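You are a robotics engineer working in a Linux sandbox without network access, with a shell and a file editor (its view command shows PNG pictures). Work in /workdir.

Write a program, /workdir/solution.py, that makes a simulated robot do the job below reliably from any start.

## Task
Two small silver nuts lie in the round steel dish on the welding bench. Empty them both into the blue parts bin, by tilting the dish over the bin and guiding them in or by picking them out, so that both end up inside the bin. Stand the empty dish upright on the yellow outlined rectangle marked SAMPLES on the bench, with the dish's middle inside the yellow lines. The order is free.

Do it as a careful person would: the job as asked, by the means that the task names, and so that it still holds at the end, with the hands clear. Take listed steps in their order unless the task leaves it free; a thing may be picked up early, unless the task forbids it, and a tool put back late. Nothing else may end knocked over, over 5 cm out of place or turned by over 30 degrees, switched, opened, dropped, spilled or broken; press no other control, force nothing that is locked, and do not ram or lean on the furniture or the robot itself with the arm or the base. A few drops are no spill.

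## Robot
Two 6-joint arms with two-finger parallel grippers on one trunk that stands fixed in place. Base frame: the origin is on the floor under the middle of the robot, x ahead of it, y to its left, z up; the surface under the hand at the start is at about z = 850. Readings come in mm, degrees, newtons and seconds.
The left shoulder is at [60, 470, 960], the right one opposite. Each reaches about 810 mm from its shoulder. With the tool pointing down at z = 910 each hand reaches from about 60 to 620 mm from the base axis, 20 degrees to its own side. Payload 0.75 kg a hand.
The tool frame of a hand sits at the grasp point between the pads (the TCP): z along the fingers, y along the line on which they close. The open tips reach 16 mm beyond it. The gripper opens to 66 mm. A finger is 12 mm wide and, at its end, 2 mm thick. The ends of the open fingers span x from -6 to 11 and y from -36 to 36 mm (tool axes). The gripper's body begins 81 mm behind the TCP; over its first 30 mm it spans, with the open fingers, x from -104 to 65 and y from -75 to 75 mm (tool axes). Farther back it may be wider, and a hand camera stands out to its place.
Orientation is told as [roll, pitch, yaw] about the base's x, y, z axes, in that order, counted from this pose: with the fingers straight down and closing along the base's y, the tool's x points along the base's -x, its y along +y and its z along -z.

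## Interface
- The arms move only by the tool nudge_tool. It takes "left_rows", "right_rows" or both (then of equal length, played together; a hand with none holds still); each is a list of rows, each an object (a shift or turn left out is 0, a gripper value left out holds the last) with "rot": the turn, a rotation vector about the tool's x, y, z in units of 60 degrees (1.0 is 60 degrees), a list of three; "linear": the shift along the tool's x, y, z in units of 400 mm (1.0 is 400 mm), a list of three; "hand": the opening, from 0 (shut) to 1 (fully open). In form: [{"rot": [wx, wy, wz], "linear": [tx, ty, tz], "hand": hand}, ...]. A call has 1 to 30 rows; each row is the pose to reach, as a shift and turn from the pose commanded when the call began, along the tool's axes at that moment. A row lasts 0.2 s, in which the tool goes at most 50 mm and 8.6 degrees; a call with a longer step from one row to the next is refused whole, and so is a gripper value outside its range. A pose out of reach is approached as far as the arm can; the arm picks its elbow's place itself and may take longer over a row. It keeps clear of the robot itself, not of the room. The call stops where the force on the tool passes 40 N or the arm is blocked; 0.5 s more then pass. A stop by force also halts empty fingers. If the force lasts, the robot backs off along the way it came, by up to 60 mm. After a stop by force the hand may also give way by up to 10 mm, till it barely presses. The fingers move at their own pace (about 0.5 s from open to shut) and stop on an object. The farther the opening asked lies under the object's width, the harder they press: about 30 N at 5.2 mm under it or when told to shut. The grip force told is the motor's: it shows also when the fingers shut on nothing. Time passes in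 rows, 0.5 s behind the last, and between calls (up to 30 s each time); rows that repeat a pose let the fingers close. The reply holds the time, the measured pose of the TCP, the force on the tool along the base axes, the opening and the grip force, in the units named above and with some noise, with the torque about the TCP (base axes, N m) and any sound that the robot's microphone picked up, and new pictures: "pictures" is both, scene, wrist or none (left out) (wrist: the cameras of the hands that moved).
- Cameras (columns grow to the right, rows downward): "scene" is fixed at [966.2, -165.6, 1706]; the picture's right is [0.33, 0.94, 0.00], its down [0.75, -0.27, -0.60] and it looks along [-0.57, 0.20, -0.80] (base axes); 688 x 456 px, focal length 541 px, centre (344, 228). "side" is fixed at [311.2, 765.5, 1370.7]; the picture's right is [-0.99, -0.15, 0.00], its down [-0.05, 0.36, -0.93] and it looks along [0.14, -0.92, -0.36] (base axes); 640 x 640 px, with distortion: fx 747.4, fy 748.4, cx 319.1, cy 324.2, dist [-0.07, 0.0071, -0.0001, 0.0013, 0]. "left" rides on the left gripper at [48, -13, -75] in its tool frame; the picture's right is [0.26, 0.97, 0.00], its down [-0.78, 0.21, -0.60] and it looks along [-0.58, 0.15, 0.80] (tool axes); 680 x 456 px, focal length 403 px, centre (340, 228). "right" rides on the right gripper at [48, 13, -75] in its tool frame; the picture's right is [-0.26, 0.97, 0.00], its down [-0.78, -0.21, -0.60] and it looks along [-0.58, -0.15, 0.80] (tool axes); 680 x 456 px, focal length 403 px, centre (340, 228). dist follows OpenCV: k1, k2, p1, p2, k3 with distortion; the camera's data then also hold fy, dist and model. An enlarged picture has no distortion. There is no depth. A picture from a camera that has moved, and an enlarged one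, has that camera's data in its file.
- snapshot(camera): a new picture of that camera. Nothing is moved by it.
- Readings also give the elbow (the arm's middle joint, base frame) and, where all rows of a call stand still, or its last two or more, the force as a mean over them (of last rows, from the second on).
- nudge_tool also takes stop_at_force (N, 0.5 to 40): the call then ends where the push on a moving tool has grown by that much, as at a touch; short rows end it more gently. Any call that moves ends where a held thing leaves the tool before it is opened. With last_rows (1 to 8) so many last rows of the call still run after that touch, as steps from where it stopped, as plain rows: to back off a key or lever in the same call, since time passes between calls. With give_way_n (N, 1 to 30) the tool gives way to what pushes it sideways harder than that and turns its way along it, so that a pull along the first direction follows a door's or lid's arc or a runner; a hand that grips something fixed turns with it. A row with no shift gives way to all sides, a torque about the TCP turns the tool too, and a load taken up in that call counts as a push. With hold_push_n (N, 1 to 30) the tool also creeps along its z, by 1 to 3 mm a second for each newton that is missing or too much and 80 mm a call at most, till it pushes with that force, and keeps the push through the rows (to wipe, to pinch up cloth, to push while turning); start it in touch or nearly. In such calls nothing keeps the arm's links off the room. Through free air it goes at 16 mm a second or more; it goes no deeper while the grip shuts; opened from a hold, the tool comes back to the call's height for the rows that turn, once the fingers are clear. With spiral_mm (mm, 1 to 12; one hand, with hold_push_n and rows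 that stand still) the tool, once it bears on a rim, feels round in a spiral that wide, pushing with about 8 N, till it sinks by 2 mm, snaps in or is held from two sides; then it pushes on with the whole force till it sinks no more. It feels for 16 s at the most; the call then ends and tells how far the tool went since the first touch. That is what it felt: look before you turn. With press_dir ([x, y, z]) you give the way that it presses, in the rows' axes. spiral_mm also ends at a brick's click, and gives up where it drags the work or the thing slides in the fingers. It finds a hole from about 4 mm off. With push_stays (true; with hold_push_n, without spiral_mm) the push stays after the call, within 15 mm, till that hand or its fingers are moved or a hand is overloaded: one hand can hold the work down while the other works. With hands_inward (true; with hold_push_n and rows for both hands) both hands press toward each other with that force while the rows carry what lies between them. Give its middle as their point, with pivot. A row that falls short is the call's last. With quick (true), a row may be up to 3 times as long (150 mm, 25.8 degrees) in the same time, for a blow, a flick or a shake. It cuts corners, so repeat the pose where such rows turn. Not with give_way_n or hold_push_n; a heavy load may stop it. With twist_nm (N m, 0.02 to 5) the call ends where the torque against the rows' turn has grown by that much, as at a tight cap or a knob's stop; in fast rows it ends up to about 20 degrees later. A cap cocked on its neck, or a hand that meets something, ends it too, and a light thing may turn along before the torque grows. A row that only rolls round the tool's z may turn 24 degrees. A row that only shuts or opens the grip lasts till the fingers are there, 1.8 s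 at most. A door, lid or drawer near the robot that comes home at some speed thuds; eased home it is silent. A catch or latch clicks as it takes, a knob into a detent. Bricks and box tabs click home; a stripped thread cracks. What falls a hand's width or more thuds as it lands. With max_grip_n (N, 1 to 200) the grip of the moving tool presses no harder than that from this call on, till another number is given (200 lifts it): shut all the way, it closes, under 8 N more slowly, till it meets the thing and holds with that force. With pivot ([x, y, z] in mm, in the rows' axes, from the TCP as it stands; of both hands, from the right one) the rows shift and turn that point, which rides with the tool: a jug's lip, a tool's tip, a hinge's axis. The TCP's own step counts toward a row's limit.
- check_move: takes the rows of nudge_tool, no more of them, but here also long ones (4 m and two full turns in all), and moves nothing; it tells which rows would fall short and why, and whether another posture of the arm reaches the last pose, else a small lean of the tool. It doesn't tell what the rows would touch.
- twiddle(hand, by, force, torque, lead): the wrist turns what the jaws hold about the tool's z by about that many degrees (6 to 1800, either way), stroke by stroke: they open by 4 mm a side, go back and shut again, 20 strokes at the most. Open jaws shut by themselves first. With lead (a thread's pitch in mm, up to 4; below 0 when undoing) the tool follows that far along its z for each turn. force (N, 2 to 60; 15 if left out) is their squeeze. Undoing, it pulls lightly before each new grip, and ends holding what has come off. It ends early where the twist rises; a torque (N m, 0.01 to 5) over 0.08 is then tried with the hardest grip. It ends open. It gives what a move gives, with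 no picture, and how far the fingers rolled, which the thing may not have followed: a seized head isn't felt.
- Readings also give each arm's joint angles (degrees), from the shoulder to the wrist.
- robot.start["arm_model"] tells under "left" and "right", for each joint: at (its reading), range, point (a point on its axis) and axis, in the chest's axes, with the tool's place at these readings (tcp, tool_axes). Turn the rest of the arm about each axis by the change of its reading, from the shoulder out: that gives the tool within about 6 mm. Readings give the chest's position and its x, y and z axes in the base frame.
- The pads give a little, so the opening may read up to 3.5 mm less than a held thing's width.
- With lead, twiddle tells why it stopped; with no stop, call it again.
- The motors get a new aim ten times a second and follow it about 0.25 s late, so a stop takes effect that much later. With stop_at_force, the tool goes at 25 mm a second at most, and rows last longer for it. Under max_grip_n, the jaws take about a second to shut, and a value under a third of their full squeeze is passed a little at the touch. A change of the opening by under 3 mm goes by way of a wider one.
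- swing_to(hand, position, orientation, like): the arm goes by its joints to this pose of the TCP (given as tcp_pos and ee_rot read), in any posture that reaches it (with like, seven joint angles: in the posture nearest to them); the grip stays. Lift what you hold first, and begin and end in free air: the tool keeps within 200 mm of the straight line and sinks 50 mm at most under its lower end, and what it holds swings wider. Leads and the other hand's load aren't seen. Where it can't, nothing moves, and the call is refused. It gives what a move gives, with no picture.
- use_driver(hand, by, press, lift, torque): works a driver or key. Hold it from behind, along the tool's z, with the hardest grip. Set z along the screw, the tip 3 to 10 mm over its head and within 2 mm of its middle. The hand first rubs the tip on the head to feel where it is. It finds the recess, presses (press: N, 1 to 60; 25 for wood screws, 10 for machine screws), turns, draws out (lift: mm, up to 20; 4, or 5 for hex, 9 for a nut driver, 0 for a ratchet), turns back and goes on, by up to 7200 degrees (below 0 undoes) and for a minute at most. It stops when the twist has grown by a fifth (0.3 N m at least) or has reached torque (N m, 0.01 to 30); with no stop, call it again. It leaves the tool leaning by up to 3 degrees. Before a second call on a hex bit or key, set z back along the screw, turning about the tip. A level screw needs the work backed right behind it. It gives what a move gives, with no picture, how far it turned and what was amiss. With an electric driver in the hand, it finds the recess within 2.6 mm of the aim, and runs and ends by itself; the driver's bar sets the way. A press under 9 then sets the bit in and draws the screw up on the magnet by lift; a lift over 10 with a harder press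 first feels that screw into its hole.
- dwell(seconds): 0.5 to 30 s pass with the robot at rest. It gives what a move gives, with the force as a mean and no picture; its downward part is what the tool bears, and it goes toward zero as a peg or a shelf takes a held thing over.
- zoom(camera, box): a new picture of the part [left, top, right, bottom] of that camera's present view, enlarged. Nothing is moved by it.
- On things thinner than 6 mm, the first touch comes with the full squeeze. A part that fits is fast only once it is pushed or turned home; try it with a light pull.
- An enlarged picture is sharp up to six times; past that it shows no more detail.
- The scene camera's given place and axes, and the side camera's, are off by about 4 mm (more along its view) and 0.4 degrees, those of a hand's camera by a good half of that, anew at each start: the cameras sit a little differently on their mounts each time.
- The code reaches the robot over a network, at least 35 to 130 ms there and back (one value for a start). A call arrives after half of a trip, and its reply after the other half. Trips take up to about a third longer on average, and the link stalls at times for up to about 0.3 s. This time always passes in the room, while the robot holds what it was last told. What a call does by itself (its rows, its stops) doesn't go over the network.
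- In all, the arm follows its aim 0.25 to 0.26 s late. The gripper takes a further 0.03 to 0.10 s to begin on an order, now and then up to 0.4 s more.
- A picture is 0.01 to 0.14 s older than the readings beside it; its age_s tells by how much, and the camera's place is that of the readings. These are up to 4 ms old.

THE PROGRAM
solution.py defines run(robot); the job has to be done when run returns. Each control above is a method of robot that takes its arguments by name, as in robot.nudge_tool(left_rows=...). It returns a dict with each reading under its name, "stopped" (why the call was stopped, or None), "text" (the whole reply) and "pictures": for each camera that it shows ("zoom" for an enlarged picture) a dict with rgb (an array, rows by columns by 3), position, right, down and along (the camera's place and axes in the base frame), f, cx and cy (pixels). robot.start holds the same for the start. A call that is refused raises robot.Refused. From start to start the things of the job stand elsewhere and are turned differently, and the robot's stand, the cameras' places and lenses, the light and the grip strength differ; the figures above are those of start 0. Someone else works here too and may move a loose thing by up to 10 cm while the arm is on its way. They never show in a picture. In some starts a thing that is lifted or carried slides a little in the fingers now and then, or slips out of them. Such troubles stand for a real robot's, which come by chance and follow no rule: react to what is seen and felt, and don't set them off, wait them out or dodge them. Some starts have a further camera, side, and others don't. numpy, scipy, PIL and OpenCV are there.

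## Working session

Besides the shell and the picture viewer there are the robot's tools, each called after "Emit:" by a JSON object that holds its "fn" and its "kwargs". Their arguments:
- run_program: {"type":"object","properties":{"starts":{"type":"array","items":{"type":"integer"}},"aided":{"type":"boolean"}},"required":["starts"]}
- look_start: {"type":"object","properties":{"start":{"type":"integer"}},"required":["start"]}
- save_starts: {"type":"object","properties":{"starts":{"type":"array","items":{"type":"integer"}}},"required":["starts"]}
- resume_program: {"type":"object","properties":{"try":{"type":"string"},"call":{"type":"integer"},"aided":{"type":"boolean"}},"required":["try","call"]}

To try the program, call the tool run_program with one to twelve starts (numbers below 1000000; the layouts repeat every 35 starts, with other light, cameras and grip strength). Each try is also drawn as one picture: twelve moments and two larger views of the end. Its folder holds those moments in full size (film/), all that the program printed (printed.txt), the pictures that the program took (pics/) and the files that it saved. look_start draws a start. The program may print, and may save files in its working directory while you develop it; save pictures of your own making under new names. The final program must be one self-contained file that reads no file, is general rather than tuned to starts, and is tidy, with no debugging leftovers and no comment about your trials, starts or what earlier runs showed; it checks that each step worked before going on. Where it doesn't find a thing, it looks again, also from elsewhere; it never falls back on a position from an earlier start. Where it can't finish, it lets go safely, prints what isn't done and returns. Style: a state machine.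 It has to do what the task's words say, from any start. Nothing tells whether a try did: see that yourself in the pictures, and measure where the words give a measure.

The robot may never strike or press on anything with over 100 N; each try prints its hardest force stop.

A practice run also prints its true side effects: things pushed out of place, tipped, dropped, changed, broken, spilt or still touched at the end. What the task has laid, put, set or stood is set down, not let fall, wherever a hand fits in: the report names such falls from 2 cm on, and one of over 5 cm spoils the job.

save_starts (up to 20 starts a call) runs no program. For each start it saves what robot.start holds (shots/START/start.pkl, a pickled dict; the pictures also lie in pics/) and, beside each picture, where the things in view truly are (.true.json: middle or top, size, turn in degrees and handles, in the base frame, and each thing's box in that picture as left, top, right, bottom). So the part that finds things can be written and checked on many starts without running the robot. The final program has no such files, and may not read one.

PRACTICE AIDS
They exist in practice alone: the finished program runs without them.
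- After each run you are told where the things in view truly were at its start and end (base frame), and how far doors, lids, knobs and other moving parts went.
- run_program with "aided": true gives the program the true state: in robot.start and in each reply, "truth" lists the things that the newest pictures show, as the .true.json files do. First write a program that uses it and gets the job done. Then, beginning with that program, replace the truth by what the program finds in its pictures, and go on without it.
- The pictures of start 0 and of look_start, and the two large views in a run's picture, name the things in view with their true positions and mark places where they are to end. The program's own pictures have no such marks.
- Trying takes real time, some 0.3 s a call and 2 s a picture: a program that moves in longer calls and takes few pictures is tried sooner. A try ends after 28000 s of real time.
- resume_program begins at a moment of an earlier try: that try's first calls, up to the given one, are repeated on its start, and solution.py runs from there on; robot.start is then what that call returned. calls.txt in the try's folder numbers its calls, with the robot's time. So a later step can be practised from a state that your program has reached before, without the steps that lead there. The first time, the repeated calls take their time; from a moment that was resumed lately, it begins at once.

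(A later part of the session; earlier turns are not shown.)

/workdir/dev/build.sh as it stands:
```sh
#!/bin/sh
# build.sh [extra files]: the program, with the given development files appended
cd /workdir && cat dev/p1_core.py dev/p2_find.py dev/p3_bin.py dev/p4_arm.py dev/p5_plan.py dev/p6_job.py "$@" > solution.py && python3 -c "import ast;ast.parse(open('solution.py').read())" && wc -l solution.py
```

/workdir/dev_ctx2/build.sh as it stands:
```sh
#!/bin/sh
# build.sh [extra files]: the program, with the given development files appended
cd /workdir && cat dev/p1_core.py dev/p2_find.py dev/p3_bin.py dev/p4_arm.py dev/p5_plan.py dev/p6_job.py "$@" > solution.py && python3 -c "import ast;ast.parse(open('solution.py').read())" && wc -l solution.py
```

```bash
cd /workdir; cat dev/p3_bin.py dev/p4_arm.py
```

```text
# ---------------------------------------------------------------- seeing the bin and the mark

@dataclass
class Place:
    """Where a thing stands on the bench."""
    middle: np.ndarray
    turn: float

    def to_base(self, points):
        return np.asarray(points, float) @ turn_by(self.turn * UP).T + at_height(self.middle, BENCH_Z)

    def to_own(self, points):
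        return (np.asarray(points, float) - at_height(self.middle, BENCH_Z)) @ turn_by(self.turn * UP)

    def turned_from(self, other):
        """The angle between two oblongs, whichever end of them is the front."""
        return abs((self.turn - other.turn + 90) % 180 - 90)


def bin_corners(height):
    """The bin's outer corners at a height, in its own frame; the first two are at its low front."""
    half = BIN_FOOT + (BIN_TOP - BIN_FOOT) * height / BIN_H
    return at_height(half * [[-1, -1], [1, -1], [1, 1], [-1, 1]], height)


FOOT, LIP, TOP = bin_corners(0), bin_corners(BIN_FRONT_H), bin_corners(BIN_H)
BIN_FACES = np.array([FOOT, [FOOT[0], FOOT[1], LIP[1], LIP[0]]]
                     + [[FOOT[i], FOOT[i - 3], TOP[i - 3], TOP[i]] for i in (1, 2, 3)])
BIN_EDGES = np.array([[LIP[0], LIP[1]]] + [[TOP[i], TOP[i - 3]] for i in (1, 2, 3)]
                     + [[FOOT[i], FOOT[i - 3]] for i in range(4)] + [[FOOT[i], TOP[i]] for i in (2, 3)])


def bin_silhouette(view, place, shrink=1):
    mask = np.zeros(view.size[::-1] // shrink, np.uint8)
    faces = (view.project(place.to_base(BIN_FACES)) + 0.5) / shrink - 0.5
    for face in np.rint(np.clip(faces, -3000, 3000) * 16).astype(np.int32):
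        cv2.fillConvexPoly(mask, face, 1, shift=4)
    return mask


def spot_bin(view, hint=None):
    """The bin's place that best explains the picture's blue, and how well it does, up to 1."""
    shrink = 3
    blue, hidden = blueness(view) > 0, wide_patches(black_mask(view), 5)
    worth = np.where(blue, 1, np.where(hidden, 0, -0.7)).astype(np.float32)
    worth = cv2.resize(worth, tuple(int(n) for n in view.size // shrink), interpolation=cv2.INTER_AREA)

    def loss(x):
        return -float((worth * bin_silhouette(view, Place(x[:2], x[2]), shrink)).sum())

    if hint is None:
        plan, xy = view.from_above(blue.astype(np.float32), BENCH_MIDDLE, BENCH_Z + BIN_H / 2, BENCH_HALF, 5)
        dense = cv2.blur(np.nan_to_num(plan), (31, 31))
        middle = xy[np.unravel_index(cv2.GaussianBlur(dense, (0, 0), 5).argmax(), dense.shape)]
        guesses = [[*middle, turn] for turn in range(0, 360, 45)]
    else:
        around = [[*hint.middle + 60 * heading(angle), hint.turn] for angle in range(0, 360, 45)]
        guesses = [[*hint.middle, hint.turn], [*hint.middle, hint.turn + 180], min(around, key=loss)]
    simplex = np.vstack([np.zeros(3), np.diag([20, 20, 12])])
    fits = [minimize(loss, guess, method="Nelder-Mead", options={
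        "initial_simplex": guess + simplex, "xatol": 0.5, "fatol": 2}) for guess in guesses]
    best = min(fits, key=lambda fit: fit.fun)
    if hint is not None:
        unmoved = min(fits[:2], key=lambda fit: fit.fun)
        best = unmoved if unmoved.fun < 0.97 * best.fun else best
    place = Place(best.x[:2], best.x[2])
    inside = bin_silhouette(view, place) > 0
    near = cv2.dilate(inside.astype(np.uint8), np.ones((41, 41))) > 0
    return place, (blue & inside).sum() / max((near & blue | inside & ~hidden).sum(), 0.4 * inside.sum(), 1)


def fit_bin(view, place, lift_spread, tilt_spread):
    """The bin fitted to its outline: its place, its seeming lift and tilt, and the share of edges found."""
    points, directions = along_segments(BIN_EDGES[:, 0], BIN_EDGES[:, 1], 24)
    solid = cv2.erode(bin_silhouette(view, place), np.ones((7, 7)))
    uv = np.clip(np.rint(view.project(place.to_base(points))).astype(int), 0, view.size - 1)
    kinds = (1 - solid[uv[:, 1], uv[:, 0]].astype(int)) * view.shows(place.to_base(points))

    def outline(x):
        rotation = turn_by([x[4], x[5], 0]) @ turn_by(x[3] * UP)
        return (points - BIN_H * UP) @ rotation.T + x[:3], directions @ rotation.T, kinds

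    image = np.clip(blueness(view), -25, 25) * 3
    image[wide_patches(black_mask(view), 15)] = np.nan
    spread = np.array([20, 20, lift_spread, 10, tilt_spread, tilt_spread])
    guess = [*place.middle, BENCH_Z + BIN_H, place.turn, 0, 0]
    x, share = fit_edges(view, image, outline, guess, spread, (10, 6, 3, 2))
    return Place(x[:2], x[3]), x[2] - guess[2], x[4:], share


def find_bin(view, hint=None):
    """The bin's place in a picture from afar, or None."""
    place, score = spot_bin(view, hint)
    if score < 0.35:
        return None
    place, _, _, share = fit_bin(view, place, 2, 0.2)
    return place if share > 0.4 else None


def spot_mark(view):
    """The yellow rectangle's place (its x is the long way) and the share of its lines that show."""
    step = 2.0
    red, green, blue = view.rgb.astype(np.float32).transpose(2, 0, 1)
    yellow = 100 * (np.minimum(red, 1.1 * green) - blue) / (green + 30)
    plan, xy = view.from_above(yellow, BENCH_MIDDLE, BENCH_Z, BENCH_HALF, step)
    lines = np.clip((cv2.morphologyEx(np.nan_to_num(plan), cv2.MORPH_TOPHAT, np.ones((9, 9))) - 2) / 8, 0, 1)
    corners = at_height(MARK_HALF * [[-1, -1], [1, -1], [1, 1], [-1, 1]], 0)
    outline = along_segments(corners, np.roll(corners, 1, 0), 30)[0]
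    best = (None, 0.0)
    for turn in range(0, 180, 3):
        kernel = np.zeros((121, 121), np.float32)
        for scale, weight in ((1, 1), (0.8, -0.5), (1.2, -0.5)):
            cells = np.rint(60 + scale * outline @ turn_by(turn * UP).T / step).astype(int)
            np.add.at(kernel, (cells[:, 1], cells[:, 0]), weight / len(outline))
        match = cv2.GaussianBlur(cv2.filter2D(lines, -1, kernel, borderType=cv2.BORDER_CONSTANT), (0, 0), 0.7)
        cell = np.unravel_index(match.argmax(), match.shape)
        if match[cell] > best[1]:
            best = (Place(xy[cell], float(turn)), match[cell])
    return best


def find_mark(view):
    place, score = spot_mark(view)
    return place if score > 0.45 else None


# ---------------------------------------------------------------- the arms
# A pose is six numbers: the TCP's x, y, z, a lean about the base's x and y, and a yaw.

TOOL_DOWN = np.diag([-1.0, 1.0, -1.0])
FINGERTIPS = np.array([3.0, 0.0, 16.0])  # the point between the fingers' ends, in the tool's axes
CAMERA, CAMERA_SIGHT = np.array([48.0, 0.0, -75.0]), np.array([-0.48, 0.0, 1.0])
CAMERA_SLANT = 26.0
HAND_BOXES = [((-17, -75, -100), (22, 75, -81)), ((-31, -40, -100), (36, 40, -92)),
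              ((-104, -22, -140), (-58, 22, -96)), ((44, -25, -92), (68, 25, -68))]
FULL_OPENING = 66.0
PARK_X, PARK_Y = 300.0, 350.0
WRIST_TO_TCP, WRIST_ROLL = 200.0, 163.0
WRIST_REACH = 578.0  # short of a straight elbow, where the joints' friction would read as a large force


class Blocked(Exception):
    """A move was stopped on its way, or can't be made."""


def rotation_of(pose):
    pose = np.asarray(pose, float)
    return turn_by(at_height(pose[..., 3:5], 0)) @ turn_by(pose[..., 5:] * UP) @ TOOL_DOWN


def pose_of(position, rotation, near_yaw):
    axis = np.cross(UP, -rotation[:, 2])
    lean = unit(axis) * np.degrees(np.arctan2(np.linalg.norm(axis), -rotation[2, 2]))
    upright = turn_by(-lean) @ rotation @ TOOL_DOWN
    yaw = np.degrees(np.arctan2(upright[1, 0], upright[0, 0]))
    return np.r_[position, lean[:2], near_yaw + (yaw - near_yaw + 180) % 360 - 180]


def tips_at(point, lean, yaw):
    """The pose that puts the fingertips at a point."""
    pose = np.concatenate([point, lean, np.asarray(yaw)[..., None]], -1)
    pose[..., :3] -= rotation_of(pose) @ FINGERTIPS
    return pose


def tips_of(pose):
    return pose[..., :3] + rotation_of(pose) @ FINGERTIPS


def raised(pose, mm):
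    return pose + np.asarray(mm)[..., None] * [0, 0, 1, 0, 0, 0]


def backed_off(pose, mm):
    """The pose drawn back along the fingers."""
    return np.r_[pose[:3] - mm * rotation_of(pose)[:, 2], pose[3:]]


def hand_points(opening):
    """Points on the edges of the fingers, the gripper's body and its cameras, in the tool's axes."""
    back, x, y, outer = combinations(np.arange(0, 97, 6), (-1, 0, 1), (-1, 1), (0, 1))
    thickness = 2 + 0.36 * np.minimum(back, 55)
    width = 5 + 0.4 * np.minimum(back, 55)
    parts = [FINGERTIPS + np.c_[x * width, y * (opening / 2 + outer * thickness), -back]]
    for low, high in HAND_BOXES:
        grid = np.transpose(combinations(*[np.linspace(a, b, (b - a) // 14 + 2) for a, b in zip(low, high)]))
        parts.append(grid[((grid == low) | (grid == high)).sum(1) >= 2])
    return np.vstack(parts)


OPEN_HAND = hand_points(FULL_OPENING)


def lowest_z(pose):
    return pose[2] + (OPEN_HAND @ rotation_of(pose)[2]).min()


def finger_outline(opening):
    """The edges of the two fingers' ends as the hand's camera sees them, in the tool's axes."""
    y = opening / 2
    starts = np.array([[-1.8, y, 16], [8.0, y + 2, 16], [-1.8, y, 16]])
    ends = np.array([[8.0, y, 16], [10.8, y + 8.2, 2], [-6.7, y + 1.3, 2]])
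    mirror = np.array([1, -1, 1])
    return along_segments(np.vstack([starts, starts * mirror]), np.vstack([ends, ends * mirror]), 10)


class Arm:
    """One arm. Poses are true ones: the readings plus the error that its camera has shown."""

    def __init__(self, robot, side):
        self.robot, self.side, self.reply = robot, side, robot.start
        self.shoulder = np.array(robot.start["chest position"]) + robot.start["arm_model"][side]["point"][1]
        self.aim = np.zeros(6)
        self.aim = self.reading()
        self.error = np.zeros(6)
        self.mount_shift, self.mount_share = np.zeros(3), 0.7

    def reading(self):
        rotation = Rotation.from_euler("xyz", self.reply[self.side + "_ee_rot"], degrees=True).as_matrix()
        return pose_of(self.reply[self.side + "_tcp_pos"], rotation @ TOOL_DOWN, self.aim[5])

    @property
    def pose(self):
        return self.reading() + self.error

    @property
    def goal(self):
        return self.aim + self.error

    @property
    def lag(self):
        """How far the soft joints have left the tool from its aim."""
        return self.reading() - self.aim

    @property
    def opening(self):
        return self.reply[self.side + "_opening"]

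    def facing(self, point):
        """The heading from the shoulder to a point."""
        offset = np.asarray(point)[..., :2] - self.shoulder[:2]
        return np.degrees(np.arctan2(offset[..., 1], offset[..., 0]))

    def stretch(self, pose):
        """The distance from the shoulder to the wrist at a pose."""
        pose = np.asarray(pose) - self.error
        return np.linalg.norm(pose[..., :3] - WRIST_TO_TCP * rotation_of(pose)[..., 2] - self.shoulder, axis=-1)

    def reaches(self, pose, spare=0.0):
        return (self.stretch(pose) <= WRIST_REACH - spare) & (abs(pose[..., 5] - self.facing(pose)) <= WRIST_ROLL)

    def within_reach(self, pose, reach=WRIST_REACH):
        """The pose, leant toward the shoulder about the fingertips as far as the reach needs."""
        tips, lean = tips_of(pose), heading(self.facing(pose) - 90)
        for degrees in np.arange(0, 60, 0.5):
            leant = tips_at(tips, pose[3:5] + degrees * lean, pose[5])
            if self.stretch(leant) <= reach:
                return leant
        raise Blocked("the place is out of reach")

    def aloft(self, pose):
        """The pose, raised till all of the hand is at travel height, and within reach."""
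        for _ in range(2):
            pose = self.within_reach(raised(pose, max(TRAVEL_Z - lowest_z(pose), 0)))
        return pose

    def move(self, pose, opening=None, speed=150.0, aloft=False):
        """Eases to a pose along a straight line, leaning where the reach needs it."""
        change = pose - self.goal
        seconds = max(np.linalg.norm(change[:3]) / speed, np.linalg.norm(change[3:]) / 25, 0.4)
        shares = np.linspace(0, 1, int(np.ceil(seconds / 0.2)) + 1)[1:]
        path = [self.goal + s * s * (3 - 2 * s) * change for s in [*shares, 1]]
        path = [(self.aloft(on) if aloft else self.within_reach(on, WRIST_REACH + 4)) - self.error for on in path]
        for first in range(0, len(path), 30):
            self.send(path[first:first + 30], opening)

    def grip(self, opening):
        self.send([self.aim] * 3, opening)

    def send(self, aims, opening):
        start = rotation_of(self.aim)
        rows = [{"linear": (start.T @ (aim[:3] - self.aim[:3]) / 400).tolist(),
                 "rot": (Rotation.from_matrix(start.T @ rotation_of(aim)).as_rotvec(degrees=True) / 60).tolist()}
                for aim in aims]
        if opening is not None:
            rows[0]["hand"] = min(opening / FULL_OPENING, 1.0)
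        try:
            self.reply = self.robot.nudge_tool(**{self.side + "_rows": rows})
        except self.robot.Refused as refusal:
            raise Blocked(str(refusal)) from refusal
        if self.reply["stopped"]:
            self.aim = self.reading()
            raise Blocked(self.reply["stopped"])
        self.aim = aims[-1]

    def rise(self):
        """Goes straight up to travel height."""
        if lowest_z(self.goal) < TRAVEL_Z - 10:
            self.move(self.aloft(self.goal))

    def travel(self, pose, opening=None):
        """Goes over everything on the bench to a pose, or to above it if it is low."""
        self.rise()
        self.move(self.aloft(pose), opening, aloft=True)

    def park(self):
        """Gets out of the way of the other arm and of the scene camera."""
        self.rise()
        side = np.sign(self.shoulder[1])
        rest = np.array([PARK_X, PARK_Y * side, TRAVEL_Z + 90, 0, 0, np.clip(self.goal[5], -100, 100)])
        if apart(self.goal, rest) > 60 and side * self.goal[1] < PARK_Y:
            self.travel(rest)

    def settle_at(self, pose):
        """Comes down to a pose in steps that make up for the lag."""
        while self.pose[2] > pose[2] + 4 and self.lag[2] < 15:
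            self.step_down(pose, min(40, 0.6 * (self.pose[2] - pose[2]) + 2))

    def touch_down(self, pose):
        """Comes down to a pose, and on past it till the hand or its load bears. Tells whether it did."""
        free = np.clip(self.lag[2], 3, 8)
        while self.pose[2] > pose[2] - 25:
            step = np.clip((self.pose[2] - pose[2] - 6) / 2, 4, 15)
            if self.step_down(pose, step) > 0.6 * step:
                free = max(free, min(self.lag[2], 8))
            elif self.lag[2] > free + 4.5:
                self.move(raised(self.goal, self.lag[2] - free))
                return True
        return False

    def step_down(self, pose, step):
        """Lowers the aim by a step while holding the tool over the pose. Returns how far the tool sank."""
        before, aim = self.pose[2], pose - self.lag
        aim[2] = self.goal[2] - step
        self.move(aim, speed=max(25, 1.5 * step))
        return before - self.pose[2]

    def viewpoint(self, point, yaw):
        """The pose at travel height from which the camera sees a point between the fingers, or None."""
        for degrees in range(0, 50, 2):
            pose = np.r_[point, degrees * heading(self.facing(point) - 90), yaw]
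            sight = rotation_of(pose) @ CAMERA_SIGHT
            pose[:3] -= rotation_of(pose) @ CAMERA
            pose[:3] += sight * (TRAVEL_Z - lowest_z(pose)) / sight[2]
            if self.reaches(pose):
                return pose
        return None

    def look(self):
        """The hand camera's picture, placed where the hand truly is."""
        view = View(self.robot.snapshot(camera=self.side)["pictures"][self.side])
        read, true = self.reading(), self.pose
        view.position = rotation_of(read).T @ (view.position - read[:3])
        view.axes = view.axes @ rotation_of(read)
        if self.mount_share < 0.96 and self.opening > FULL_OPENING / 2 - 2:
            self.find_mount(view)
        view.position = true[:3] + rotation_of(true) @ (view.position + self.mount_shift)
        view.axes = view.axes @ rotation_of(true).T
        return view

    def find_mount(self, view):
        """Measures on the fingers' ends how the camera sits on its mount (view in the tool's axes)."""
        points, directions = finger_outline(self.opening)
        image = 60 * np.log(view.grey + 20)
        for depth in (0, 4, -4, 8, -8):
            shift, share = fit_edges(view, image, lambda x: (points - x, directions, np.ones(len(points))),
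                                     depth * CAMERA_SIGHT, np.full(3, 3.0), (5, 3, 2, 1))
            if share > self.mount_share:
                self.mount_shift, self.mount_share = shift, share

    def correct(self, view, seen, tilt, true):
        """Learns the hand's error from a level thing that seemed to be elsewhere and tilted.

        Returns the view as it truly was.
        """
        hand = self.pose[:3]
        shift = true - (turn_by([*-tilt, 0]) @ (seen - hand) + hand)
        self.error += np.r_[shift, -tilt, 0]
        return view.shifted(shift, [*-tilt, 0], hand)
```

```bash
cd /workdir; cat dev/p5_plan.py
```

```text
# ---------------------------------------------------------------- planning

PICK_OPENING, RELEASE_OPENING, DISH_OPENING = 34.0, 28.0, 36.0
DISH_WALL_LEAN, DISH_GRIP_R, DISH_GRIP_H = 22.0, 64.5, 17.5
HOVER, CARRY_LIFT = 32.0, 26.0


def gap_to_bin(place, points):
    """The distance on the bench from points to the bin's outline."""
    return np.linalg.norm(np.maximum(abs(place.to_own(at_height(points, 0))[..., :2]) - BIN_TOP, 0), axis=-1)


@dataclass
class Obstacles:
    """What the hand has to keep clear of."""
    bin: Place
    dish: np.ndarray = None
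    nuts: tuple = ()

    def top_near(self, points, margin):
        """The height of the highest thing within a margin of each point."""
        out = abs(self.bin.to_own(points)[..., :2])
        wall = ((out - BIN_TOP).max(-1) < margin) & ((out - BIN_INSIDE).max(-1) > -margin)
        top = wall * (BENCH_Z + BIN_H)
        if self.dish is not None:
            out = apart(points, self.dish)
            slope = np.interp(out + margin, (DISH_FLOOR_R, DISH_RIM_R), (DISH_FLOOR_H, DISH_RIM_H))
            wall = (out + margin > DISH_FLOOR_R) & (out - margin < DISH_RIM_R + 1)
            top = np.maximum(top, wall * (BENCH_Z + slope))
        for nut in self.nuts:
            top = np.maximum(top, (apart(points, nut) < 0.6 * NUT_FLATS + margin) * nut[2])
        return top

    def overlap(self, poses, opening, caution=1.0):
        """How far the hand has to be raised from each pose to be clear; below zero it is clear."""
        points = hand_points(opening)
        margin = np.asarray(caution)[..., None] * (3 + 0.07 * (FINGERTIPS[2] - points[:, 2]))
        placed = poses[:, None, :3] + points @ rotation_of(poses).transpose(0, 2, 1)
        return (self.top_near(placed, margin) + margin - placed[..., 2]).max(1)


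def plan_pick(arm, nut, obstacles):
    """The most upright and best cleared pose that has the fingertips round a nut, or None."""
    yaw, pitch, roll, slide, caution = combinations(
        nut.turn % 10 + np.arange(-270, 270, 10), np.arange(-48, 49, 4), (-15, -10, -5, 0, 5, 10, 15),
        (-4, 0, 4), (0.5, 1.0, 1.7))
    askew = abs((yaw + 90 - nut.turn + nut.repeat / 2) % nut.repeat - nut.repeat / 2)
    glare = np.maximum(18 - np.hypot(pitch - CAMERA_SLANT, roll), 0)  # steel dazzles a camera right above it
    cost = (0.6 * abs(pitch) + 2 * abs(roll) + 1.5 * askew + 4 * abs(slide) + 40 / caution + 3 * glare
            + 0.05 * abs(yaw - arm.goal[5]))
    lean = pitch[:, None] * heading(yaw + 90) + roll[:, None] * heading(yaw)
    poses = tips_at(at_height(nut.middle[:2] + slide[:, None] * heading(yaw), nut.floor_z), lean, yaw)
    usable = np.flatnonzero(arm.reaches(poses, spare=6))
    for batch in np.array_split(usable[np.argsort(cost[usable])], len(usable) // 200 + 1):
        if len(batch):
            clear = obstacles.overlap(poses[batch], PICK_OPENING, caution[batch]) < 0
            if clear.any():
                return poses[batch[clear.argmax()]]
    return None


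def plan_release(arm, place, taken, caution):
    """The lowest pose over the bin's floor that keeps the hand clear of the walls, or None.

    The fingers close along the bin, and the camera is on the far side, whence it looks straight in.
    """
    backward = arm.facing(place.middle) + 180 * np.array([-1, 1])
    x, y, lean, swing, square, askew = combinations(
        np.arange(-30, 31, 10), np.arange(-60, 61, 15), np.arange(0, 70, 3), np.arange(-45, 46, 15),
        backward + (place.turn - backward + 90) % 180 - 90, (-15, 0, 15))
    yaw = square + askew
    tips = place.to_base(at_height(np.c_[x, y], BIN_H / 2))
    poses = tips_at(tips, lean[:, None] * heading(arm.facing(place.middle) - 90 + swing), yaw)
    needed = (lean == 0) | ~arm.reaches(poses, spare=16)
    poses = poses[(arm.stretch(poses) <= WRIST_REACH) & needed & (abs(yaw - arm.facing(place.middle)) < WRIST_ROLL)]
    if not len(poses):
        return None
    lowest = BIN_FLOOR_Z + 12 - tips_of(poses)[:, 2]
    poses = raised(poses, np.maximum(Obstacles(place).overlap(poses, RELEASE_OPENING, caution), lowest))
    tips = tips_of(poses)
    cost = tips[:, 2] + 0.04 * apart(tips, place.middle) + 0.1 * np.linalg.norm(poses[:, 3:5], axis=1)
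    for spot in taken:
        cost += 0.5 * np.maximum(30 - apart(tips, spot), 0)
    cost[~arm.reaches(poses, spare=-3) | (tips[:, 2] > BENCH_Z + BIN_H + 15)] = np.inf
    return poses[cost.argmin()] if np.isfinite(cost.min()) else None


def plan_spot(mark, bin_place):
    """Where the dish is to stand: near the rectangle's middle and away from the bin."""
    offsets = np.transpose(combinations(*[np.arange(-half, half + 1, 2) for half in MARK_HALF - 17]))
    spots = mark.to_base(at_height(offsets, 0))
    crowding = np.maximum(DISH_RIM_R + 14 - gap_to_bin(bin_place, spots), 0)
    return spots[(apart(spots, mark.middle) + 4 * crowding).argmin(), :2]


def plan_route(start, end, bin_place):
    """Places for the dish's middle on a short way round the bin, with one bend half way."""
    bends = (start[:2] + end) / 2 + np.transpose(combinations(*[np.arange(-240, 241, 10)] * 2))
    routes = np.concatenate([np.linspace(start[:2], bends, 12, False), np.linspace(bends, end, 13)]).swapaxes(0, 1)
    gaps = gap_to_bin(bin_place, routes) - DISH_RIM_R
    wanted = np.minimum(gaps[:, :1] + 0.2 * apart(routes, start), gaps[:, -1:] + 0.2 * apart(routes, end))
    crowding = np.maximum(np.minimum(wanted, 40) - gaps, 0).max(1)
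    first, second = apart(bends, start), apart(bends, end)
    return routes[(first + second + 0.02 * abs(first - second) + 20 * crowding).argmin()]


@dataclass
class DishGrip:
    """A way to hold the dish by its wall."""
    arm: Arm
    swing: float  # from the side that is nearest to the shoulder
    roll: float

    def poses(self, middles):
        """The hand's poses for a dish that stands on the bench at these places."""
        inward = self.arm.facing(middles) + self.swing
        tips = at_height(middles[..., :2] - DISH_GRIP_R * heading(inward), BENCH_Z + DISH_GRIP_H)
        return tips_at(tips, DISH_WALL_LEAN * heading(inward - 90), inward + self.roll)

    def usable_part(self, route, bin_place, spare):
        """The route as far as the arm keeps clear of the bin and has so much reach to spare."""
        poses = self.poses(route)
        clear = Obstacles(bin_place).overlap(poses, DISH_OPENING, 1.5) < 0
        return route[:np.r_[clear & self.arm.reaches(raised(poses, CARRY_LIFT), spare), False].argmin()]


def plan_dish_grip(arms, route, bin_place):
    """The grip that takes the dish farthest along its route, or None."""
    grips = [DishGrip(arm, swing, roll)
             for swing in (0, -20, 20, -40, 40, -60, 60) for roll in (-90, 90) for arm in arms]
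    lengths = [len(grip.usable_part(route, bin_place, spare=4)) for grip in grips]
    return grips[np.argmax(lengths)] if max(lengths) > 1 else None
```

```bash
cd /workdir; cat dev/p6_job.py; cat dev/hooks.py dev/o_drop.py dev/sumup.sh
```

```text
# ---------------------------------------------------------------- the job

NUT_GRIP, WALL_GRIP = (5.0, 24.0), (1.2, 8.0)  # the openings at which they are held
MOST_VISITS = 14  # to any one state, before the job is given up


class State(Enum):
    SURVEY = auto()
    FIND_NUT = auto()
    SEARCH_BIN = auto()
    SEARCH_DISH = auto()
    SEARCH_BENCH = auto()
    PICK_NUT = auto()
    DELIVER_NUT = auto()
    CHECK_BIN = auto()
    GRASP_DISH = auto()
    CARRY_DISH = auto()
    CHECK_DISH = auto()
    RECOVER = auto()
    FINISH = auto()


class Job:
    """The state machine: each state is the method of its name, which returns the next state."""

    def __init__(self, robot):
        self.robot = robot
        self.arms = [Arm(robot, "left"), Arm(robot, "right")]
        self.bin = self.dish = self.mark = None
        self.nuts = []  # those last seen outside the bin, the next to pick first
        self.sightings = []  # where nuts were seen in the bin since it was last disturbed
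        self.picks = self.in_bin = 0
        self.misses = []  # places that seemed to hold a nut and gave none
        self.lost_at = None  # where a nut last slipped from the fingers
        self.held = None  # NUT_GRIP or WALL_GRIP while something is in the hand
        self.taken_at = None  # the pose in which the held nut was gripped
        self.dish_grip = None
        self.dish_placed = False
        self.visits = Counter()

    def run(self):
        state = State.SURVEY
        while state is not State.FINISH and self.visits[state] < MOST_VISITS:
            self.visits[state] += 1
            try:
                state = getattr(self, state.name.lower())()
            except Blocked as reason:
                print(f"{state.name} was interrupted: {reason}")
                state = State.RECOVER
        self.finish()

    # ------------------------------------------------------------ looking

    def fixed_view(self, camera="scene"):
        return View(self.robot.snapshot(camera=camera)["pictures"][camera])

    def overviews(self):
        """Pictures of the whole bench, from one place after another."""
        yield self.fixed_view()
        for arm in self.arms:
            arm.park()
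        yield self.fixed_view()
        if "side" in self.robot.start["pictures"]:
            yield self.fixed_view("side")
        for arm in self.arms:
            self.use(arm)
            for y in (150, 0):
                arm.travel(np.array([PARK_X, y * np.sign(arm.shoulder[1]), TRAVEL_Z + 140, 0, 0, 0]), FULL_OPENING)
                yield arm.look()

    def bin_has_moved(self, view=None):
        """Follows the bin with the scene camera."""
        place = find_bin(view or self.fixed_view(), self.bin)
        if place is None or apart(place.middle, self.bin.middle) < 12 and place.turned_from(self.bin) < 6:
            return False
        self.bin, self.sightings = place, []
        return True

    def lengthwise(self):
        """The yaw at which the hand's camera looks along the bin, whose walls then hide the least."""
        ahead = self.arm.facing(self.dish)
        return ahead + (self.bin.turn - ahead) % 180 - 90

    def look_at(self, point, yaws):
        """A picture of a point from above, at the first yaw that the arm can take, or None."""
        for yaw in yaws:
            pose = self.arm.viewpoint(point, yaw)
            if pose is not None:
                self.arm.travel(pose, FULL_OPENING)
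                return self.arm.look()
        return None

    def look_into_dish(self, yaw):
        """A picture of the dish from above, on which the hand's error is measured, or None."""
        for _ in range(3):
            target = self.dish
            view = self.look_at(target, [yaw])
            if view is None:
                return None
            scene = self.fixed_view()
            self.bin_has_moved(scene)
            from_afar = find_dish(scene, target, 130)
            score, seen = spot_dish(view, target, 60, range(-12, 13, 4))
            seen, tilt, share = fit_dish(view, seen, 10, 3) if score > 0.2 else (seen, None, 0)
            if share > 0.55:
                agree = from_afar is not None and apart(from_afar, seen) < 35
                self.dish = at_height(from_afar if agree else seen, DISH_FLOOR_Z)
                if apart(seen, target) < 35:
                    return self.arm.correct(view, seen, tilt, self.dish)
            elif from_afar is not None and apart(from_afar, target) > 15:
                self.dish = from_afar
            else:
                yaw -= 30 * np.sign(yaw - self.arm.facing(target))
        return None

    def look_into_bin(self, yaws):
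        view = self.look_at(self.bin.to_base(BIN_FLOOR_H * UP), yaws)
        if view:
            self.count_in_bin(view)

    def measure_bin(self, view):
        """The bin's place as the hand sees it, and the view put right; the place is None if it doesn't show."""
        place, _ = spot_bin(view, self.bin)
        place, lift, tilt, share = fit_bin(view, place, 8, 3)
        if share < 0.6:
            return None, view
        top = place.to_base(BIN_H * UP)
        if apart(place.middle, self.bin.middle) > 35:
            self.bin, self.sightings = place, []
        view = self.arm.correct(view, top + lift * UP, tilt, self.bin.to_base(BIN_H * UP))
        return Place(self.bin.middle, place.turn), view

    def count_in_bin(self, view):
        """Adds the nuts that this picture shows in the bin to those that other pictures have shown."""
        place, view = self.measure_bin(view)
        if place is None:
            return
        seen = []
        for y in (-55, 55):
            for nut in find_nuts(view, place.to_base([0, y, BIN_FLOOR_H]), 85):
                inside = (abs(place.to_own(nut.middle)[:2]) < BIN_FOOT).all()
                if inside and stands_out_from_blue(view, nut) and clear_of(nut.middle, seen, NUT_SPACING):
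                    seen.append(nut.middle)
        self.sightings = seen + [spot for spot in self.sightings if clear_of(spot, seen, 35)]
        self.in_bin = max(self.in_bin, min(len(self.sightings), self.picks))

    def loose_nuts(self, view, floor_point, half):
        """The nuts that show round a point of the dish's floor or of the bench, outside the bin."""
        in_dish = floor_point[2] > BENCH_Z
        return [nut for nut in find_nuts(view, floor_point, half)
                if (apart(nut.middle, self.dish) < DISH_FLOOR_R) == in_dish and gap_to_bin(self.bin, nut.middle) > 0
                and is_colourless(view, nut) and sum(apart(nut.middle, spot) < 10 for spot in self.misses) < 2]

    # ------------------------------------------------------------ handling

    def use(self, arm):
        for other in self.arms:
            if other is not arm:
                other.park()
        self.arm = arm

    def use_nearest_arm(self, point):
        """Takes the arm that is best placed to carry a nut from there to the bin."""
        self.use(min(self.arms, key=lambda arm: max(apart(arm.shoulder, point), apart(arm.shoulder, self.bin.middle))))

    def route(self):
        return plan_route(self.dish, plan_spot(self.mark, self.bin), self.bin)

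    def holds(self, grip):
        return grip[0] < self.arm.opening < grip[1]

    def put_down(self):
        """Sets down what the hand holds: the dish where it is, a nut where it was taken."""
        arm = self.arm
        if self.held is WALL_GRIP:
            self.set_down(raised(arm.pose, BENCH_Z + DISH_GRIP_H - tips_of(arm.pose)[2]))
        else:
            arm.travel(self.taken_at)
            arm.move(raised(self.taken_at, HOVER))
            self.set_down(self.taken_at)

    def set_down(self, pose):
        arm, opening = self.arm, DISH_OPENING if self.held is WALL_GRIP else PICK_OPENING
        if not arm.touch_down(pose):
            raise Blocked("nothing took the weight")
        arm.grip(opening)
        self.held = None
        arm.move(backed_off(arm.goal, 45), speed=60)
        arm.rise()

    # ------------------------------------------------------------ the states

    def survey(self):
        self.bin, self.dish, self.sightings = None, None, []
        for view in self.overviews():
            self.bin = self.bin or find_bin(view)
            self.mark = self.mark or find_mark(view)
            self.dish = find_dish(view) if self.dish is None else self.dish
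            if self.bin and self.mark and self.dish is not None:
                return State.FIND_NUT
        print("The bin, the dish or the yellow rectangle can't be found.")
        return State.FINISH

    def find_nut(self):
        if self.in_bin >= NUT_COUNT:
            return State.CHECK_DISH
        self.use_nearest_arm(self.dish)
        view = self.look_into_dish(self.lengthwise())
        if view is None:
            return State.SURVEY
        self.nuts = self.loose_nuts(view, self.dish, DISH_FLOOR_R - 5)
        return State.PICK_NUT if self.nuts else State.SEARCH_BIN

    def search_bin(self):
        """A missing nut may be in the bin already, hidden so far by a wall or a finger."""
        self.use_nearest_arm(self.bin.middle)
        for turn in (90, -90):
            self.look_into_bin([self.lengthwise() + turn, self.lengthwise()])
            if self.in_bin >= NUT_COUNT:
                return State.CHECK_DISH
        return State.SEARCH_DISH

    def search_dish(self):
        self.use_nearest_arm(self.dish)
        for turn in (-60, 60):
            view = self.look_into_dish(self.lengthwise() + turn)
            self.nuts = self.loose_nuts(view, self.dish, DISH_FLOOR_R) if view else []
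            if self.nuts:
                return State.PICK_NUT
        return State.SEARCH_BENCH

    def search_bench(self):
        """Looks at the bench in widening rings round the place where the nut was lost."""
        middle = (self.dish[:2] + self.bin.middle) / 2 if self.lost_at is None else self.lost_at[:2]
        rings = np.vstack([[0, 0], 110 * heading(np.arange(0, 360, 60)), 220 * heading(np.arange(0, 360, 30))])
        for point in at_height(middle + rings, BENCH_Z):
            under_bin = (abs(self.bin.to_own(point)[:2]) < BIN_TOP - 40).all()
            if under_bin or point[0] < PARK_X:
                continue
            self.use_nearest_arm(point)
            view = self.look_at(point, [self.lengthwise(), self.arm.facing(point)])
            self.nuts = self.loose_nuts(view, point, 110) if view else []
            if self.nuts:
                return State.PICK_NUT
        return State.FINISH if self.dish_placed else State.CHECK_DISH

    def pick_nut(self):
        """Hovers over the nut, looks again from there, feels for the floor and grips."""
        arm, nut = self.arm, self.nuts[0]
        others = [other.middle + other.half_height * UP for other in self.nuts[1:]]
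        pose = plan_pick(arm, nut, Obstacles(self.bin, self.dish, others))
        if pose is None:
            self.misses.append(nut.middle)
            return State.FIND_NUT if self.dish_placed else State.GRASP_DISH
        arm.travel(pose, PICK_OPENING)
        arm.move(backed_off(pose, HOVER))
        view = arm.look()
        if self.bin_has_moved():
            return State.FIND_NUT
        close = find_nuts(view, at_height(nut.middle, nut.floor_z), 26, strictness=0.88)
        if not close:
            self.misses.append(nut.middle)
            return State.FIND_NUT
        seen = min((one.middle for one in close), key=lambda middle: apart(middle, nut.middle))
        arm.correct(view, seen, np.zeros(2), at_height(nut.middle, seen[2]))
        arm.touch_down(pose)
        arm.grip(0)
        if not self.holds(NUT_GRIP):
            self.misses.append(nut.middle)
            arm.grip(PICK_OPENING)
            return State.FIND_NUT
        self.held, self.taken_at, self.misses = NUT_GRIP, pose, []
        self.picks += 1
        return State.DELIVER_NUT

    def deliver_nut(self):
        """Takes the nut as deep into the bin as the hand fits, and lets go."""
        arm = self.arm
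        arm.rise()
        self.bin_has_moved()
        aimed_at, pose = self.bin, plan_release(arm, self.bin, self.sightings, 1.2)
        if pose is not None:
            arm.travel(pose)
            place = None if self.bin_has_moved() else self.measure_bin(arm.look())[0]
            if self.bin is not aimed_at:
                return State.DELIVER_NUT
            pose = plan_release(arm, place or self.bin, self.sightings, 1.2 if place else 2.5)
        if pose is None:
            self.put_down()
            return State.SURVEY
        arm.travel(pose - arm.lag * [1, 1, 0, 0, 0, 0])
        arm.settle_at(pose)
        if not self.holds(NUT_GRIP):
            return State.RECOVER
        arm.grip(RELEASE_OPENING)
        self.held = None
        return State.CHECK_BIN

    def check_bin(self):
        arm, before, self.sightings = self.arm, self.in_bin, []
        arm.rise()
        arm.grip(FULL_OPENING)
        self.count_in_bin(arm.look())
        if self.in_bin == before:
            self.look_into_bin([self.lengthwise()])
        return State.FIND_NUT

    def check_dish(self):
        """With the hands out of the way, sees whether the dish stands upright inside the yellow lines."""
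        for arm in self.arms:
            arm.park()
        dish = next((found for found in map(find_dish, self.overviews()) if found is not None), None)
        if dish is None:
            return State.SURVEY
        self.dish = dish
        self.dish_placed = (abs(self.mark.to_own(dish)[:2]) < MARK_HALF - 12).all()
        if not self.dish_placed:
            return State.GRASP_DISH
        return State.FINISH if self.in_bin >= NUT_COUNT else State.FIND_NUT

    def grasp_dish(self):
        """Grips the dish by its wall, with one finger inside."""
        self.bin_has_moved()
        self.dish_grip = plan_dish_grip(self.arms[::-1], self.route(), self.bin)
        if self.dish_grip is None:
            print("No hand can take hold of the dish.")
            return State.FINISH
        self.use(self.dish_grip.arm)
        arm, aimed_at = self.arm, (self.dish, self.bin)
        view = self.look_into_dish(self.dish_grip.poses(self.dish)[5])
        if view is None:
            return State.SURVEY
        left_over = self.loose_nuts(view, self.dish, DISH_FLOOR_R - 5)
        if left_over and self.in_bin >= NUT_COUNT:
            self.misses.append(left_over[0].middle)
            self.in_bin, self.sightings = NUT_COUNT - 1, []
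            return State.FIND_NUT
        if apart(self.dish, aimed_at[0]) > 20 or self.bin is not aimed_at[1]:
            return State.GRASP_DISH
        pose = self.dish_grip.poses(self.dish)
        ready = backed_off(pose, 55)
        arm.travel(ready, DISH_OPENING)
        arm.move(ready)
        scene = self.fixed_view()
        seen = find_dish(scene, self.dish, 130)
        if self.bin_has_moved(scene) or seen is not None and apart(seen, self.dish) > 15:
            return State.CHECK_DISH
        for mm in (35, 15, 0):
            arm.move(backed_off(pose, mm) - arm.lag, speed=30)
        arm.grip(0)
        if not self.holds(WALL_GRIP):
            arm.grip(DISH_OPENING)
            arm.move(ready, speed=60)
            return State.CHECK_DISH
        self.held, self.misses = WALL_GRIP, []
        return State.CARRY_DISH

    def carry_dish(self):
        """Carries the dish low over the bench, in stages, as far along its route as this arm can."""
        arm, grip = self.arm, self.dish_grip
        above = raised(grip.poses(self.dish), CARRY_LIFT)
        for _ in range(3):
            if arm.pose[2] < above[2] - 6:
                arm.move(raised(above, -min(arm.lag[2], -12)), speed=40)
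        self.bin_has_moved()
        stages = grip.usable_part(self.route(), self.bin, spare=-10)[:0:-6][::-1]
        for middle in stages:
            arm.move(raised(grip.poses(middle), CARRY_LIFT - 0.7 * arm.lag[2]), speed=70)
            self.dish = at_height(middle, DISH_FLOOR_Z)
            if not self.holds(WALL_GRIP):
                return State.RECOVER
            if self.bin_has_moved():
                return State.CARRY_DISH
        self.set_down(grip.poses(self.dish))
        return State.CHECK_DISH

    def recover(self):
        """After a slip or a stop: feels whether the load is still held, and gets the hand clear."""
        arm = self.arm
        if self.held:
            arm.grip(0)
            if not self.holds(self.held):
                self.lost_at = tips_of(arm.pose) if self.held is NUT_GRIP else self.lost_at
                self.held = None
        if self.held is WALL_GRIP:
            self.put_down()
        arm.rise()
        return State.DELIVER_NUT if self.held else State.SURVEY

    def finish(self):
        try:
            if self.held:
                self.put_down()
            for arm in self.arms:
                arm.park()
        except Blocked as reason:
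            print(f"The hand could not be cleared: {reason}")
        missing = NUT_COUNT - self.in_bin
        if missing > 0:
            print(f"Not done: {missing} of the nuts can't be seen in the bin.")
        if not self.dish_placed:
            print("Not done: the dish doesn't stand on the yellow rectangle.")
        if missing <= 0 and self.dish_placed:
            print("Done: both nuts are in the bin and the dish stands on the yellow rectangle.")


def run(robot):
    Job(robot).run()


# ======== development hooks
import pickle, time as _time
np.set_printoptions(precision=1, suppress=True, linewidth=200)
_f = open('trace.txt', 'w')
def P(*a): print(*a, file=_f, flush=True)
_n = [0]; _J = [None]; _st = ['']
def KEEP(tag, view, **kw):
    _n[0] += 1
    d = dict(view.__dict__); d.pop('grey'); d['rgb'] = cv2.imencode('.png', d['rgb'])[1]
    j = _J[0]
    kw.update(state=_st[0], dish=j.dish, bin=None if j.bin is None else (j.bin.middle, j.bin.turn), pose=j.arm.pose, opening=j.arm.opening)
    pickle.dump((d, kw), open('v%03d_%s_%s.pkl' % (_n[0], tag, _st[0]), 'wb')); P('  view', _n[0], tag)
    return view
def _fmt(r):
    if isinstance(r, Place): return 'Place(%s %.1f)' % (r.middle, r.turn)
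    if isinstance(r, Nut): return 'Nut(%s %.0f %s%.2f)' % (r.middle, r.turn, 'EDGE ' * r.on_edge, r.score)
    if isinstance(r, View): return 'view'
    if isinstance(r, DishGrip): return 'grip %s %s %s' % (r.arm.side, r.swing, r.roll)
    if isinstance(r, (list, tuple)): return ' '.join(_fmt(x) for x in r)
    if isinstance(r, (float, np.floating)): return '%.2f' % r
    return str(r)
def _wrap(name):
    f = globals()[name]
    def g(*a, **k):
        r = f(*a, **k); P('   ', name, _fmt(r[:3] if name == 'spot_nuts' else r)); return r
    globals()[name] = g
for _x in 'spot_dish fit_dish spot_bin fit_bin spot_mark find_nuts plan_pick plan_release plan_spot plan_dish_grip'.split(): _wrap(_x)
_send = Arm.send
def send(a, aims, opening):
    try: _send(a, aims, opening)
    finally:
        r = a.reply
        extra = [l for l in r['text'].split('\n') if not l.startswith(('time', 'left_', 'right_', 'chest', 'left joints', 'right joints'))]
        P('  %s t=%.1f tips' % (a.side[0], r['time']), tips_of(a.pose), a.goal[3:], 'lag', a.lag, 'F', np.round(r[a.side + '_wrist_force']).astype(int), 'op', a.opening, r[a.side + '_gripper_force'], *extra)
Arm.send = send
_look = Arm.look
Arm.look = lambda a: KEEP(a.side, _look(a))
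_fv = Job.fixed_view
Job.fixed_view = lambda j, camera='scene': KEEP(camera, _fv(j, camera))
_corr = Arm.correct
def correct(a, *x):
    v = _corr(a, *x); P('    error', a.side, a.error, 'mount', a.mount_shift, '%.2f' % a.mount_share); return v
Arm.correct = correct
_bm = Job.bin_has_moved
def bm(j, view=None):
    r = _bm(j, view)
    if r: P('BIN MOVED', _fmt(j.bin))
    return r
Job.bin_has_moved = bm
def _state(name):
    f = getattr(Job, name)
    def g(j):
        _J[0] = j; _st[0] = name; P('==', name, 'in_bin', j.in_bin, *j.sightings); return f(j)
    setattr(Job, name, g)
for _s in State: _state(_s.name.lower())

# ======== practice overlay: a nut is let go on the way
import os, re
_S = int(re.findall(r'start(\d+)', os.getcwd())[-1]) if re.findall(r'start(\d+)', os.getcwd()) else None
P('cwd', os.getcwd())
_dn = Job.deliver_nut; _done = [0]
def dn(j):
    k = (_S if _S is not None else int(j.robot.start['pictures']['scene']['rgb'].sum())) % 6
    if _done[0] == 0 and j.picks == (1 if k % 2 else 2):
        _done[0] = 1; a = j.arm
        off, z = [((0, 0), 930), ((92, 10), 1020), ((60, 10), 1020), ((100, 30), 1020), ((40, -110), 960), ((88, -20), 930)][k]
        a.rise(); p = a.goal.copy()
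        if k: p[:2] += j.dish[:2] + off - tips_of(p)[:2]
        a.move(a.within_reach(p))
        if z < 1000: a.move(a.within_reach(raised(p, (z if k != 5 else 990) - tips_of(p)[2])))
        P('DROP', k, tips_of(a.pose)); a.grip(30); a.grip(30)
        raise Blocked('the held thing left the tool')
    return _dn(j)
Job.deliver_nut = dn
#!/bin/bash
for d in "$@"; do echo "$(basename $d): $(grep -E '^==|^BIN|stopped' $d/trace.txt | sed -E 's/^== ([a-z_]+).*/\1/; s/^BIN MOVED.*/BINMOVED/; s/.*stopped.*: the held.*/SLIP/; s/.*stopped.*/STOP/' | tr '\n' ' ' | sed 's/find_nut pick_nut deliver_nut check_bin/NUT/g; s/check_dish grasp_dish carry_dish check_dish/DISH/g')"; done
```

```bash
cd /workdir; dev/build.sh dev/hooks.py; ls runs | tail -3
```

```text
1353 solution.py
014_start36
014_start4
014_start5
```

Emit:
{"fn": "run_program", "kwargs": {"starts": [0,1,2,4,5,11], "aided": true}}

```text
start 0: the program ran to its end; ended at 140 s after 103 calls; force stops 0; side effects: none; picture: runs/015_start0/film.png
truly, at the start (base frame, mm): M10 nut middle [440.0, 80.0, 868.0], turned -90.0 degrees; parts bin middle [615.0, 117.0, 912.0], turned 1.0 degrees; M10 nut middle [440.0, 35.0, 868.0], turned -90.0 degrees; steel parts dish middle [440.0, 60.0, 871.0], turned -90.0 degrees; yellow marked square top [580.0, -160.0, 850.0], turned -90.0 degrees
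truly, at the end (base frame, mm): M10 nut middle [637.0, 172.0, 862.0], turned -163.0 degrees; parts bin middle [615.0, 117.0, 912.0], turned 1.0 degrees; M10 nut middle [669.0, 170.0, 858.0], turned 137.0 degrees; steel parts dish middle [582.0, -157.0, 871.0], turned -115.0 degrees; yellow marked square top [580.0, -160.0, 850.0], turned -90.0 degrees; marker pen middle [625.0, 325.0, 859.0], turned -88.0 degrees
Done: both nuts are in the bin and the dish stands on the yellow rectangle.

start 1: the program ran to its end; ended at 136 s after 98 calls; force stops 0; side effects: none; picture: runs/015_start1/film.png
truly, at the start (base frame, mm): M10 nut middle [390.0, 30.0, 868.0], turned -90.0 degrees; parts bin middle [570.0, 50.0, 912.0], turned 0.0 degrees; M10 nut middle [390.0, -15.0, 868.0], turned -90.0 degrees; steel parts dish middle [390.0, 10.0, 871.0], turned -90.0 degrees; yellow marked square top [530.0, -210.0, 850.0], turned -90.0 degrees
truly, at the end (base frame, mm): M10 nut middle [617.0, 87.0, 862.0], turned -41.0 degrees; parts bin middle [570.0, 50.0, 912.0], turned 0.0 degrees; M10 nut middle [629.0, 104.0, 858.0], turned -177.0 degrees; steel parts dish middle [527.0, -200.0, 871.0], turned -110.0 degrees; yellow marked square top [530.0, -210.0, 850.0], turned -90.0 degrees; scouring pad middle [660.0, -260.0, 856.0], turned -2.0 degrees
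truly, parts that move: brush start button slides from 0 (shut) to 4 (open) mm: -0 at the start, -0 to -0 on the way, -0 at the end
Done: both nuts are in the bin and the dish stands on the yellow rectangle.

start 2: the program ran to its end; ended at 144 s after 102 calls; force stops 0; side effects: none; picture: runs/015_start2/film.png
truly, at the start (base frame, mm): M10 nut middle [440.0, 130.0, 868.0], turned -90.0 degrees; parts bin middle [620.0, 150.0, 912.0], turned 0.0 degrees; M10 nut middle [440.0, 85.0, 868.0], turned -90.0 degrees; steel parts dish middle [440.0, 110.0, 871.0], turned -90.0 degrees; yellow marked square top [580.0, -110.0, 850.0], turned -90.0 degrees
truly, at the end (base frame, mm): M10 nut middle [652.0, 159.0, 858.0], turned 166.0 degrees; parts bin middle [620.0, 150.0, 912.0], turned 0.0 degrees; M10 nut middle [615.0, 189.0, 862.0], turned 144.0 degrees; steel parts dish middle [586.0, -110.0, 871.0], turned -112.0 degrees; yellow marked square top [580.0, -110.0, 850.0], turned -90.0 degrees; marker pen middle [625.0, 375.0, 859.0], turned -88.0 degrees
Done: both nuts are in the bin and the dish stands on the yellow rectangle.

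start 4: the program ran to its end; ended at 155 s after 107 calls; force stops 0; side effects: none; picture: runs/015_start4/film.png
truly, at the start (base frame, mm): M10 nut middle [390.0, 130.0, 868.0], turned -90.0 degrees; parts bin middle [570.0, 150.0, 912.0], turned 0.0 degrees; M10 nut middle [390.0, 85.0, 868.0], turned -90.0 degrees; steel parts dish middle [390.0, 110.0, 871.0], turned -90.0 degrees; yellow marked square top [530.0, -110.0, 850.0], turned -90.0 degrees
truly, at the end (base frame, mm): M10 nut middle [550.0, 193.0, 858.0], turned -180.0 degrees; parts bin middle [570.0, 150.0, 912.0], turned 0.0 degrees; M10 nut middle [588.0, 137.0, 858.0], turned 179.0 degrees; steel parts dish middle [539.0, -118.0, 871.0], turned -121.0 degrees; yellow marked square top [530.0, -110.0, 850.0], turned -90.0 degrees; marker pen middle [575.0, 375.0, 859.0], turned -88.0 degrees
Done: both nuts are in the bin and the dish stands on the yellow rectangle.

start 5: the program ran to its end; ended at 152 s after 104 calls; force stops 0; side effects: none; picture: runs/015_start5/film.png
truly, at the start (base frame, mm): M10 nut middle [390.0, 80.0, 868.0], turned -90.0 degrees; parts bin middle [570.0, 100.0, 912.0], turned 0.0 degrees; M10 nut middle [390.0, 35.0, 868.0], turned -90.0 degrees; steel parts dish middle [390.0, 60.0, 871.0], turned -90.0 degrees; yellow marked square top [530.0, -160.0, 850.0], turned -90.0 degrees
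truly, at the end (base frame, mm): M10 nut middle [585.0, 153.0, 858.0], turned 165.0 degrees; parts bin middle [570.0, 100.0, 912.0], turned 0.0 degrees; M10 nut middle [574.0, 134.0, 858.0], turned 179.0 degrees; steel parts dish middle [528.0, -157.0, 871.0], turned -114.0 degrees; yellow marked square top [530.0, -160.0, 850.0], turned -90.0 degrees; marker pen middle [575.0, 325.0, 859.0], turned -88.0 degrees
Done: both nuts are in the bin and the dish stands on the yellow rectangle.

start 11: the program ran to its end; ended at 140 s after 103 calls; force stops 0; side effects: none; picture: runs/015_start11/film.png
truly, at the start (base frame, mm): M10 nut middle [390.0, 130.0, 868.0], turned -90.0 degrees; parts bin middle [570.0, 150.0, 912.0], turned 0.0 degrees; M10 nut middle [390.0, 85.0, 868.0], turned -90.0 degrees; steel parts dish middle [390.0, 110.0, 871.0], turned -90.0 degrees; yellow marked square top [530.0, -110.0, 850.0], turned -90.0 degrees
truly, at the end (base frame, mm): M10 nut middle [541.0, 149.0, 858.0], turned -177.0 degrees; parts bin middle [570.0, 150.0, 912.0], turned 0.0 degrees; M10 nut middle [569.0, 170.0, 858.0], turned 180.0 degrees; steel parts dish middle [520.0, -105.0, 871.0], turned -98.0 degrees; yellow marked square top [530.0, -110.0, 850.0], turned -90.0 degrees; marker pen middle [575.0, 375.0, 859.0], turned -88.0 degrees
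Done: both nuts are in the bin and the dish stands on the yellow rectangle.
```

```bash
cd /workdir; dev/sumup.sh runs/015*; dev/build.sh dev/hooks.py dev/o_drop.py
```

```text
015_start0: survey NUT NUT find_nut DISH finish 
015_start1: survey NUT NUT find_nut DISH finish 
015_start11: survey NUT NUT find_nut DISH finish 
015_start2: survey NUT NUT find_nut DISH finish 
015_start4: survey NUT NUT find_nut DISH finish 
015_start5: survey NUT NUT find_nut DISH finish 
1372 solution.py
```

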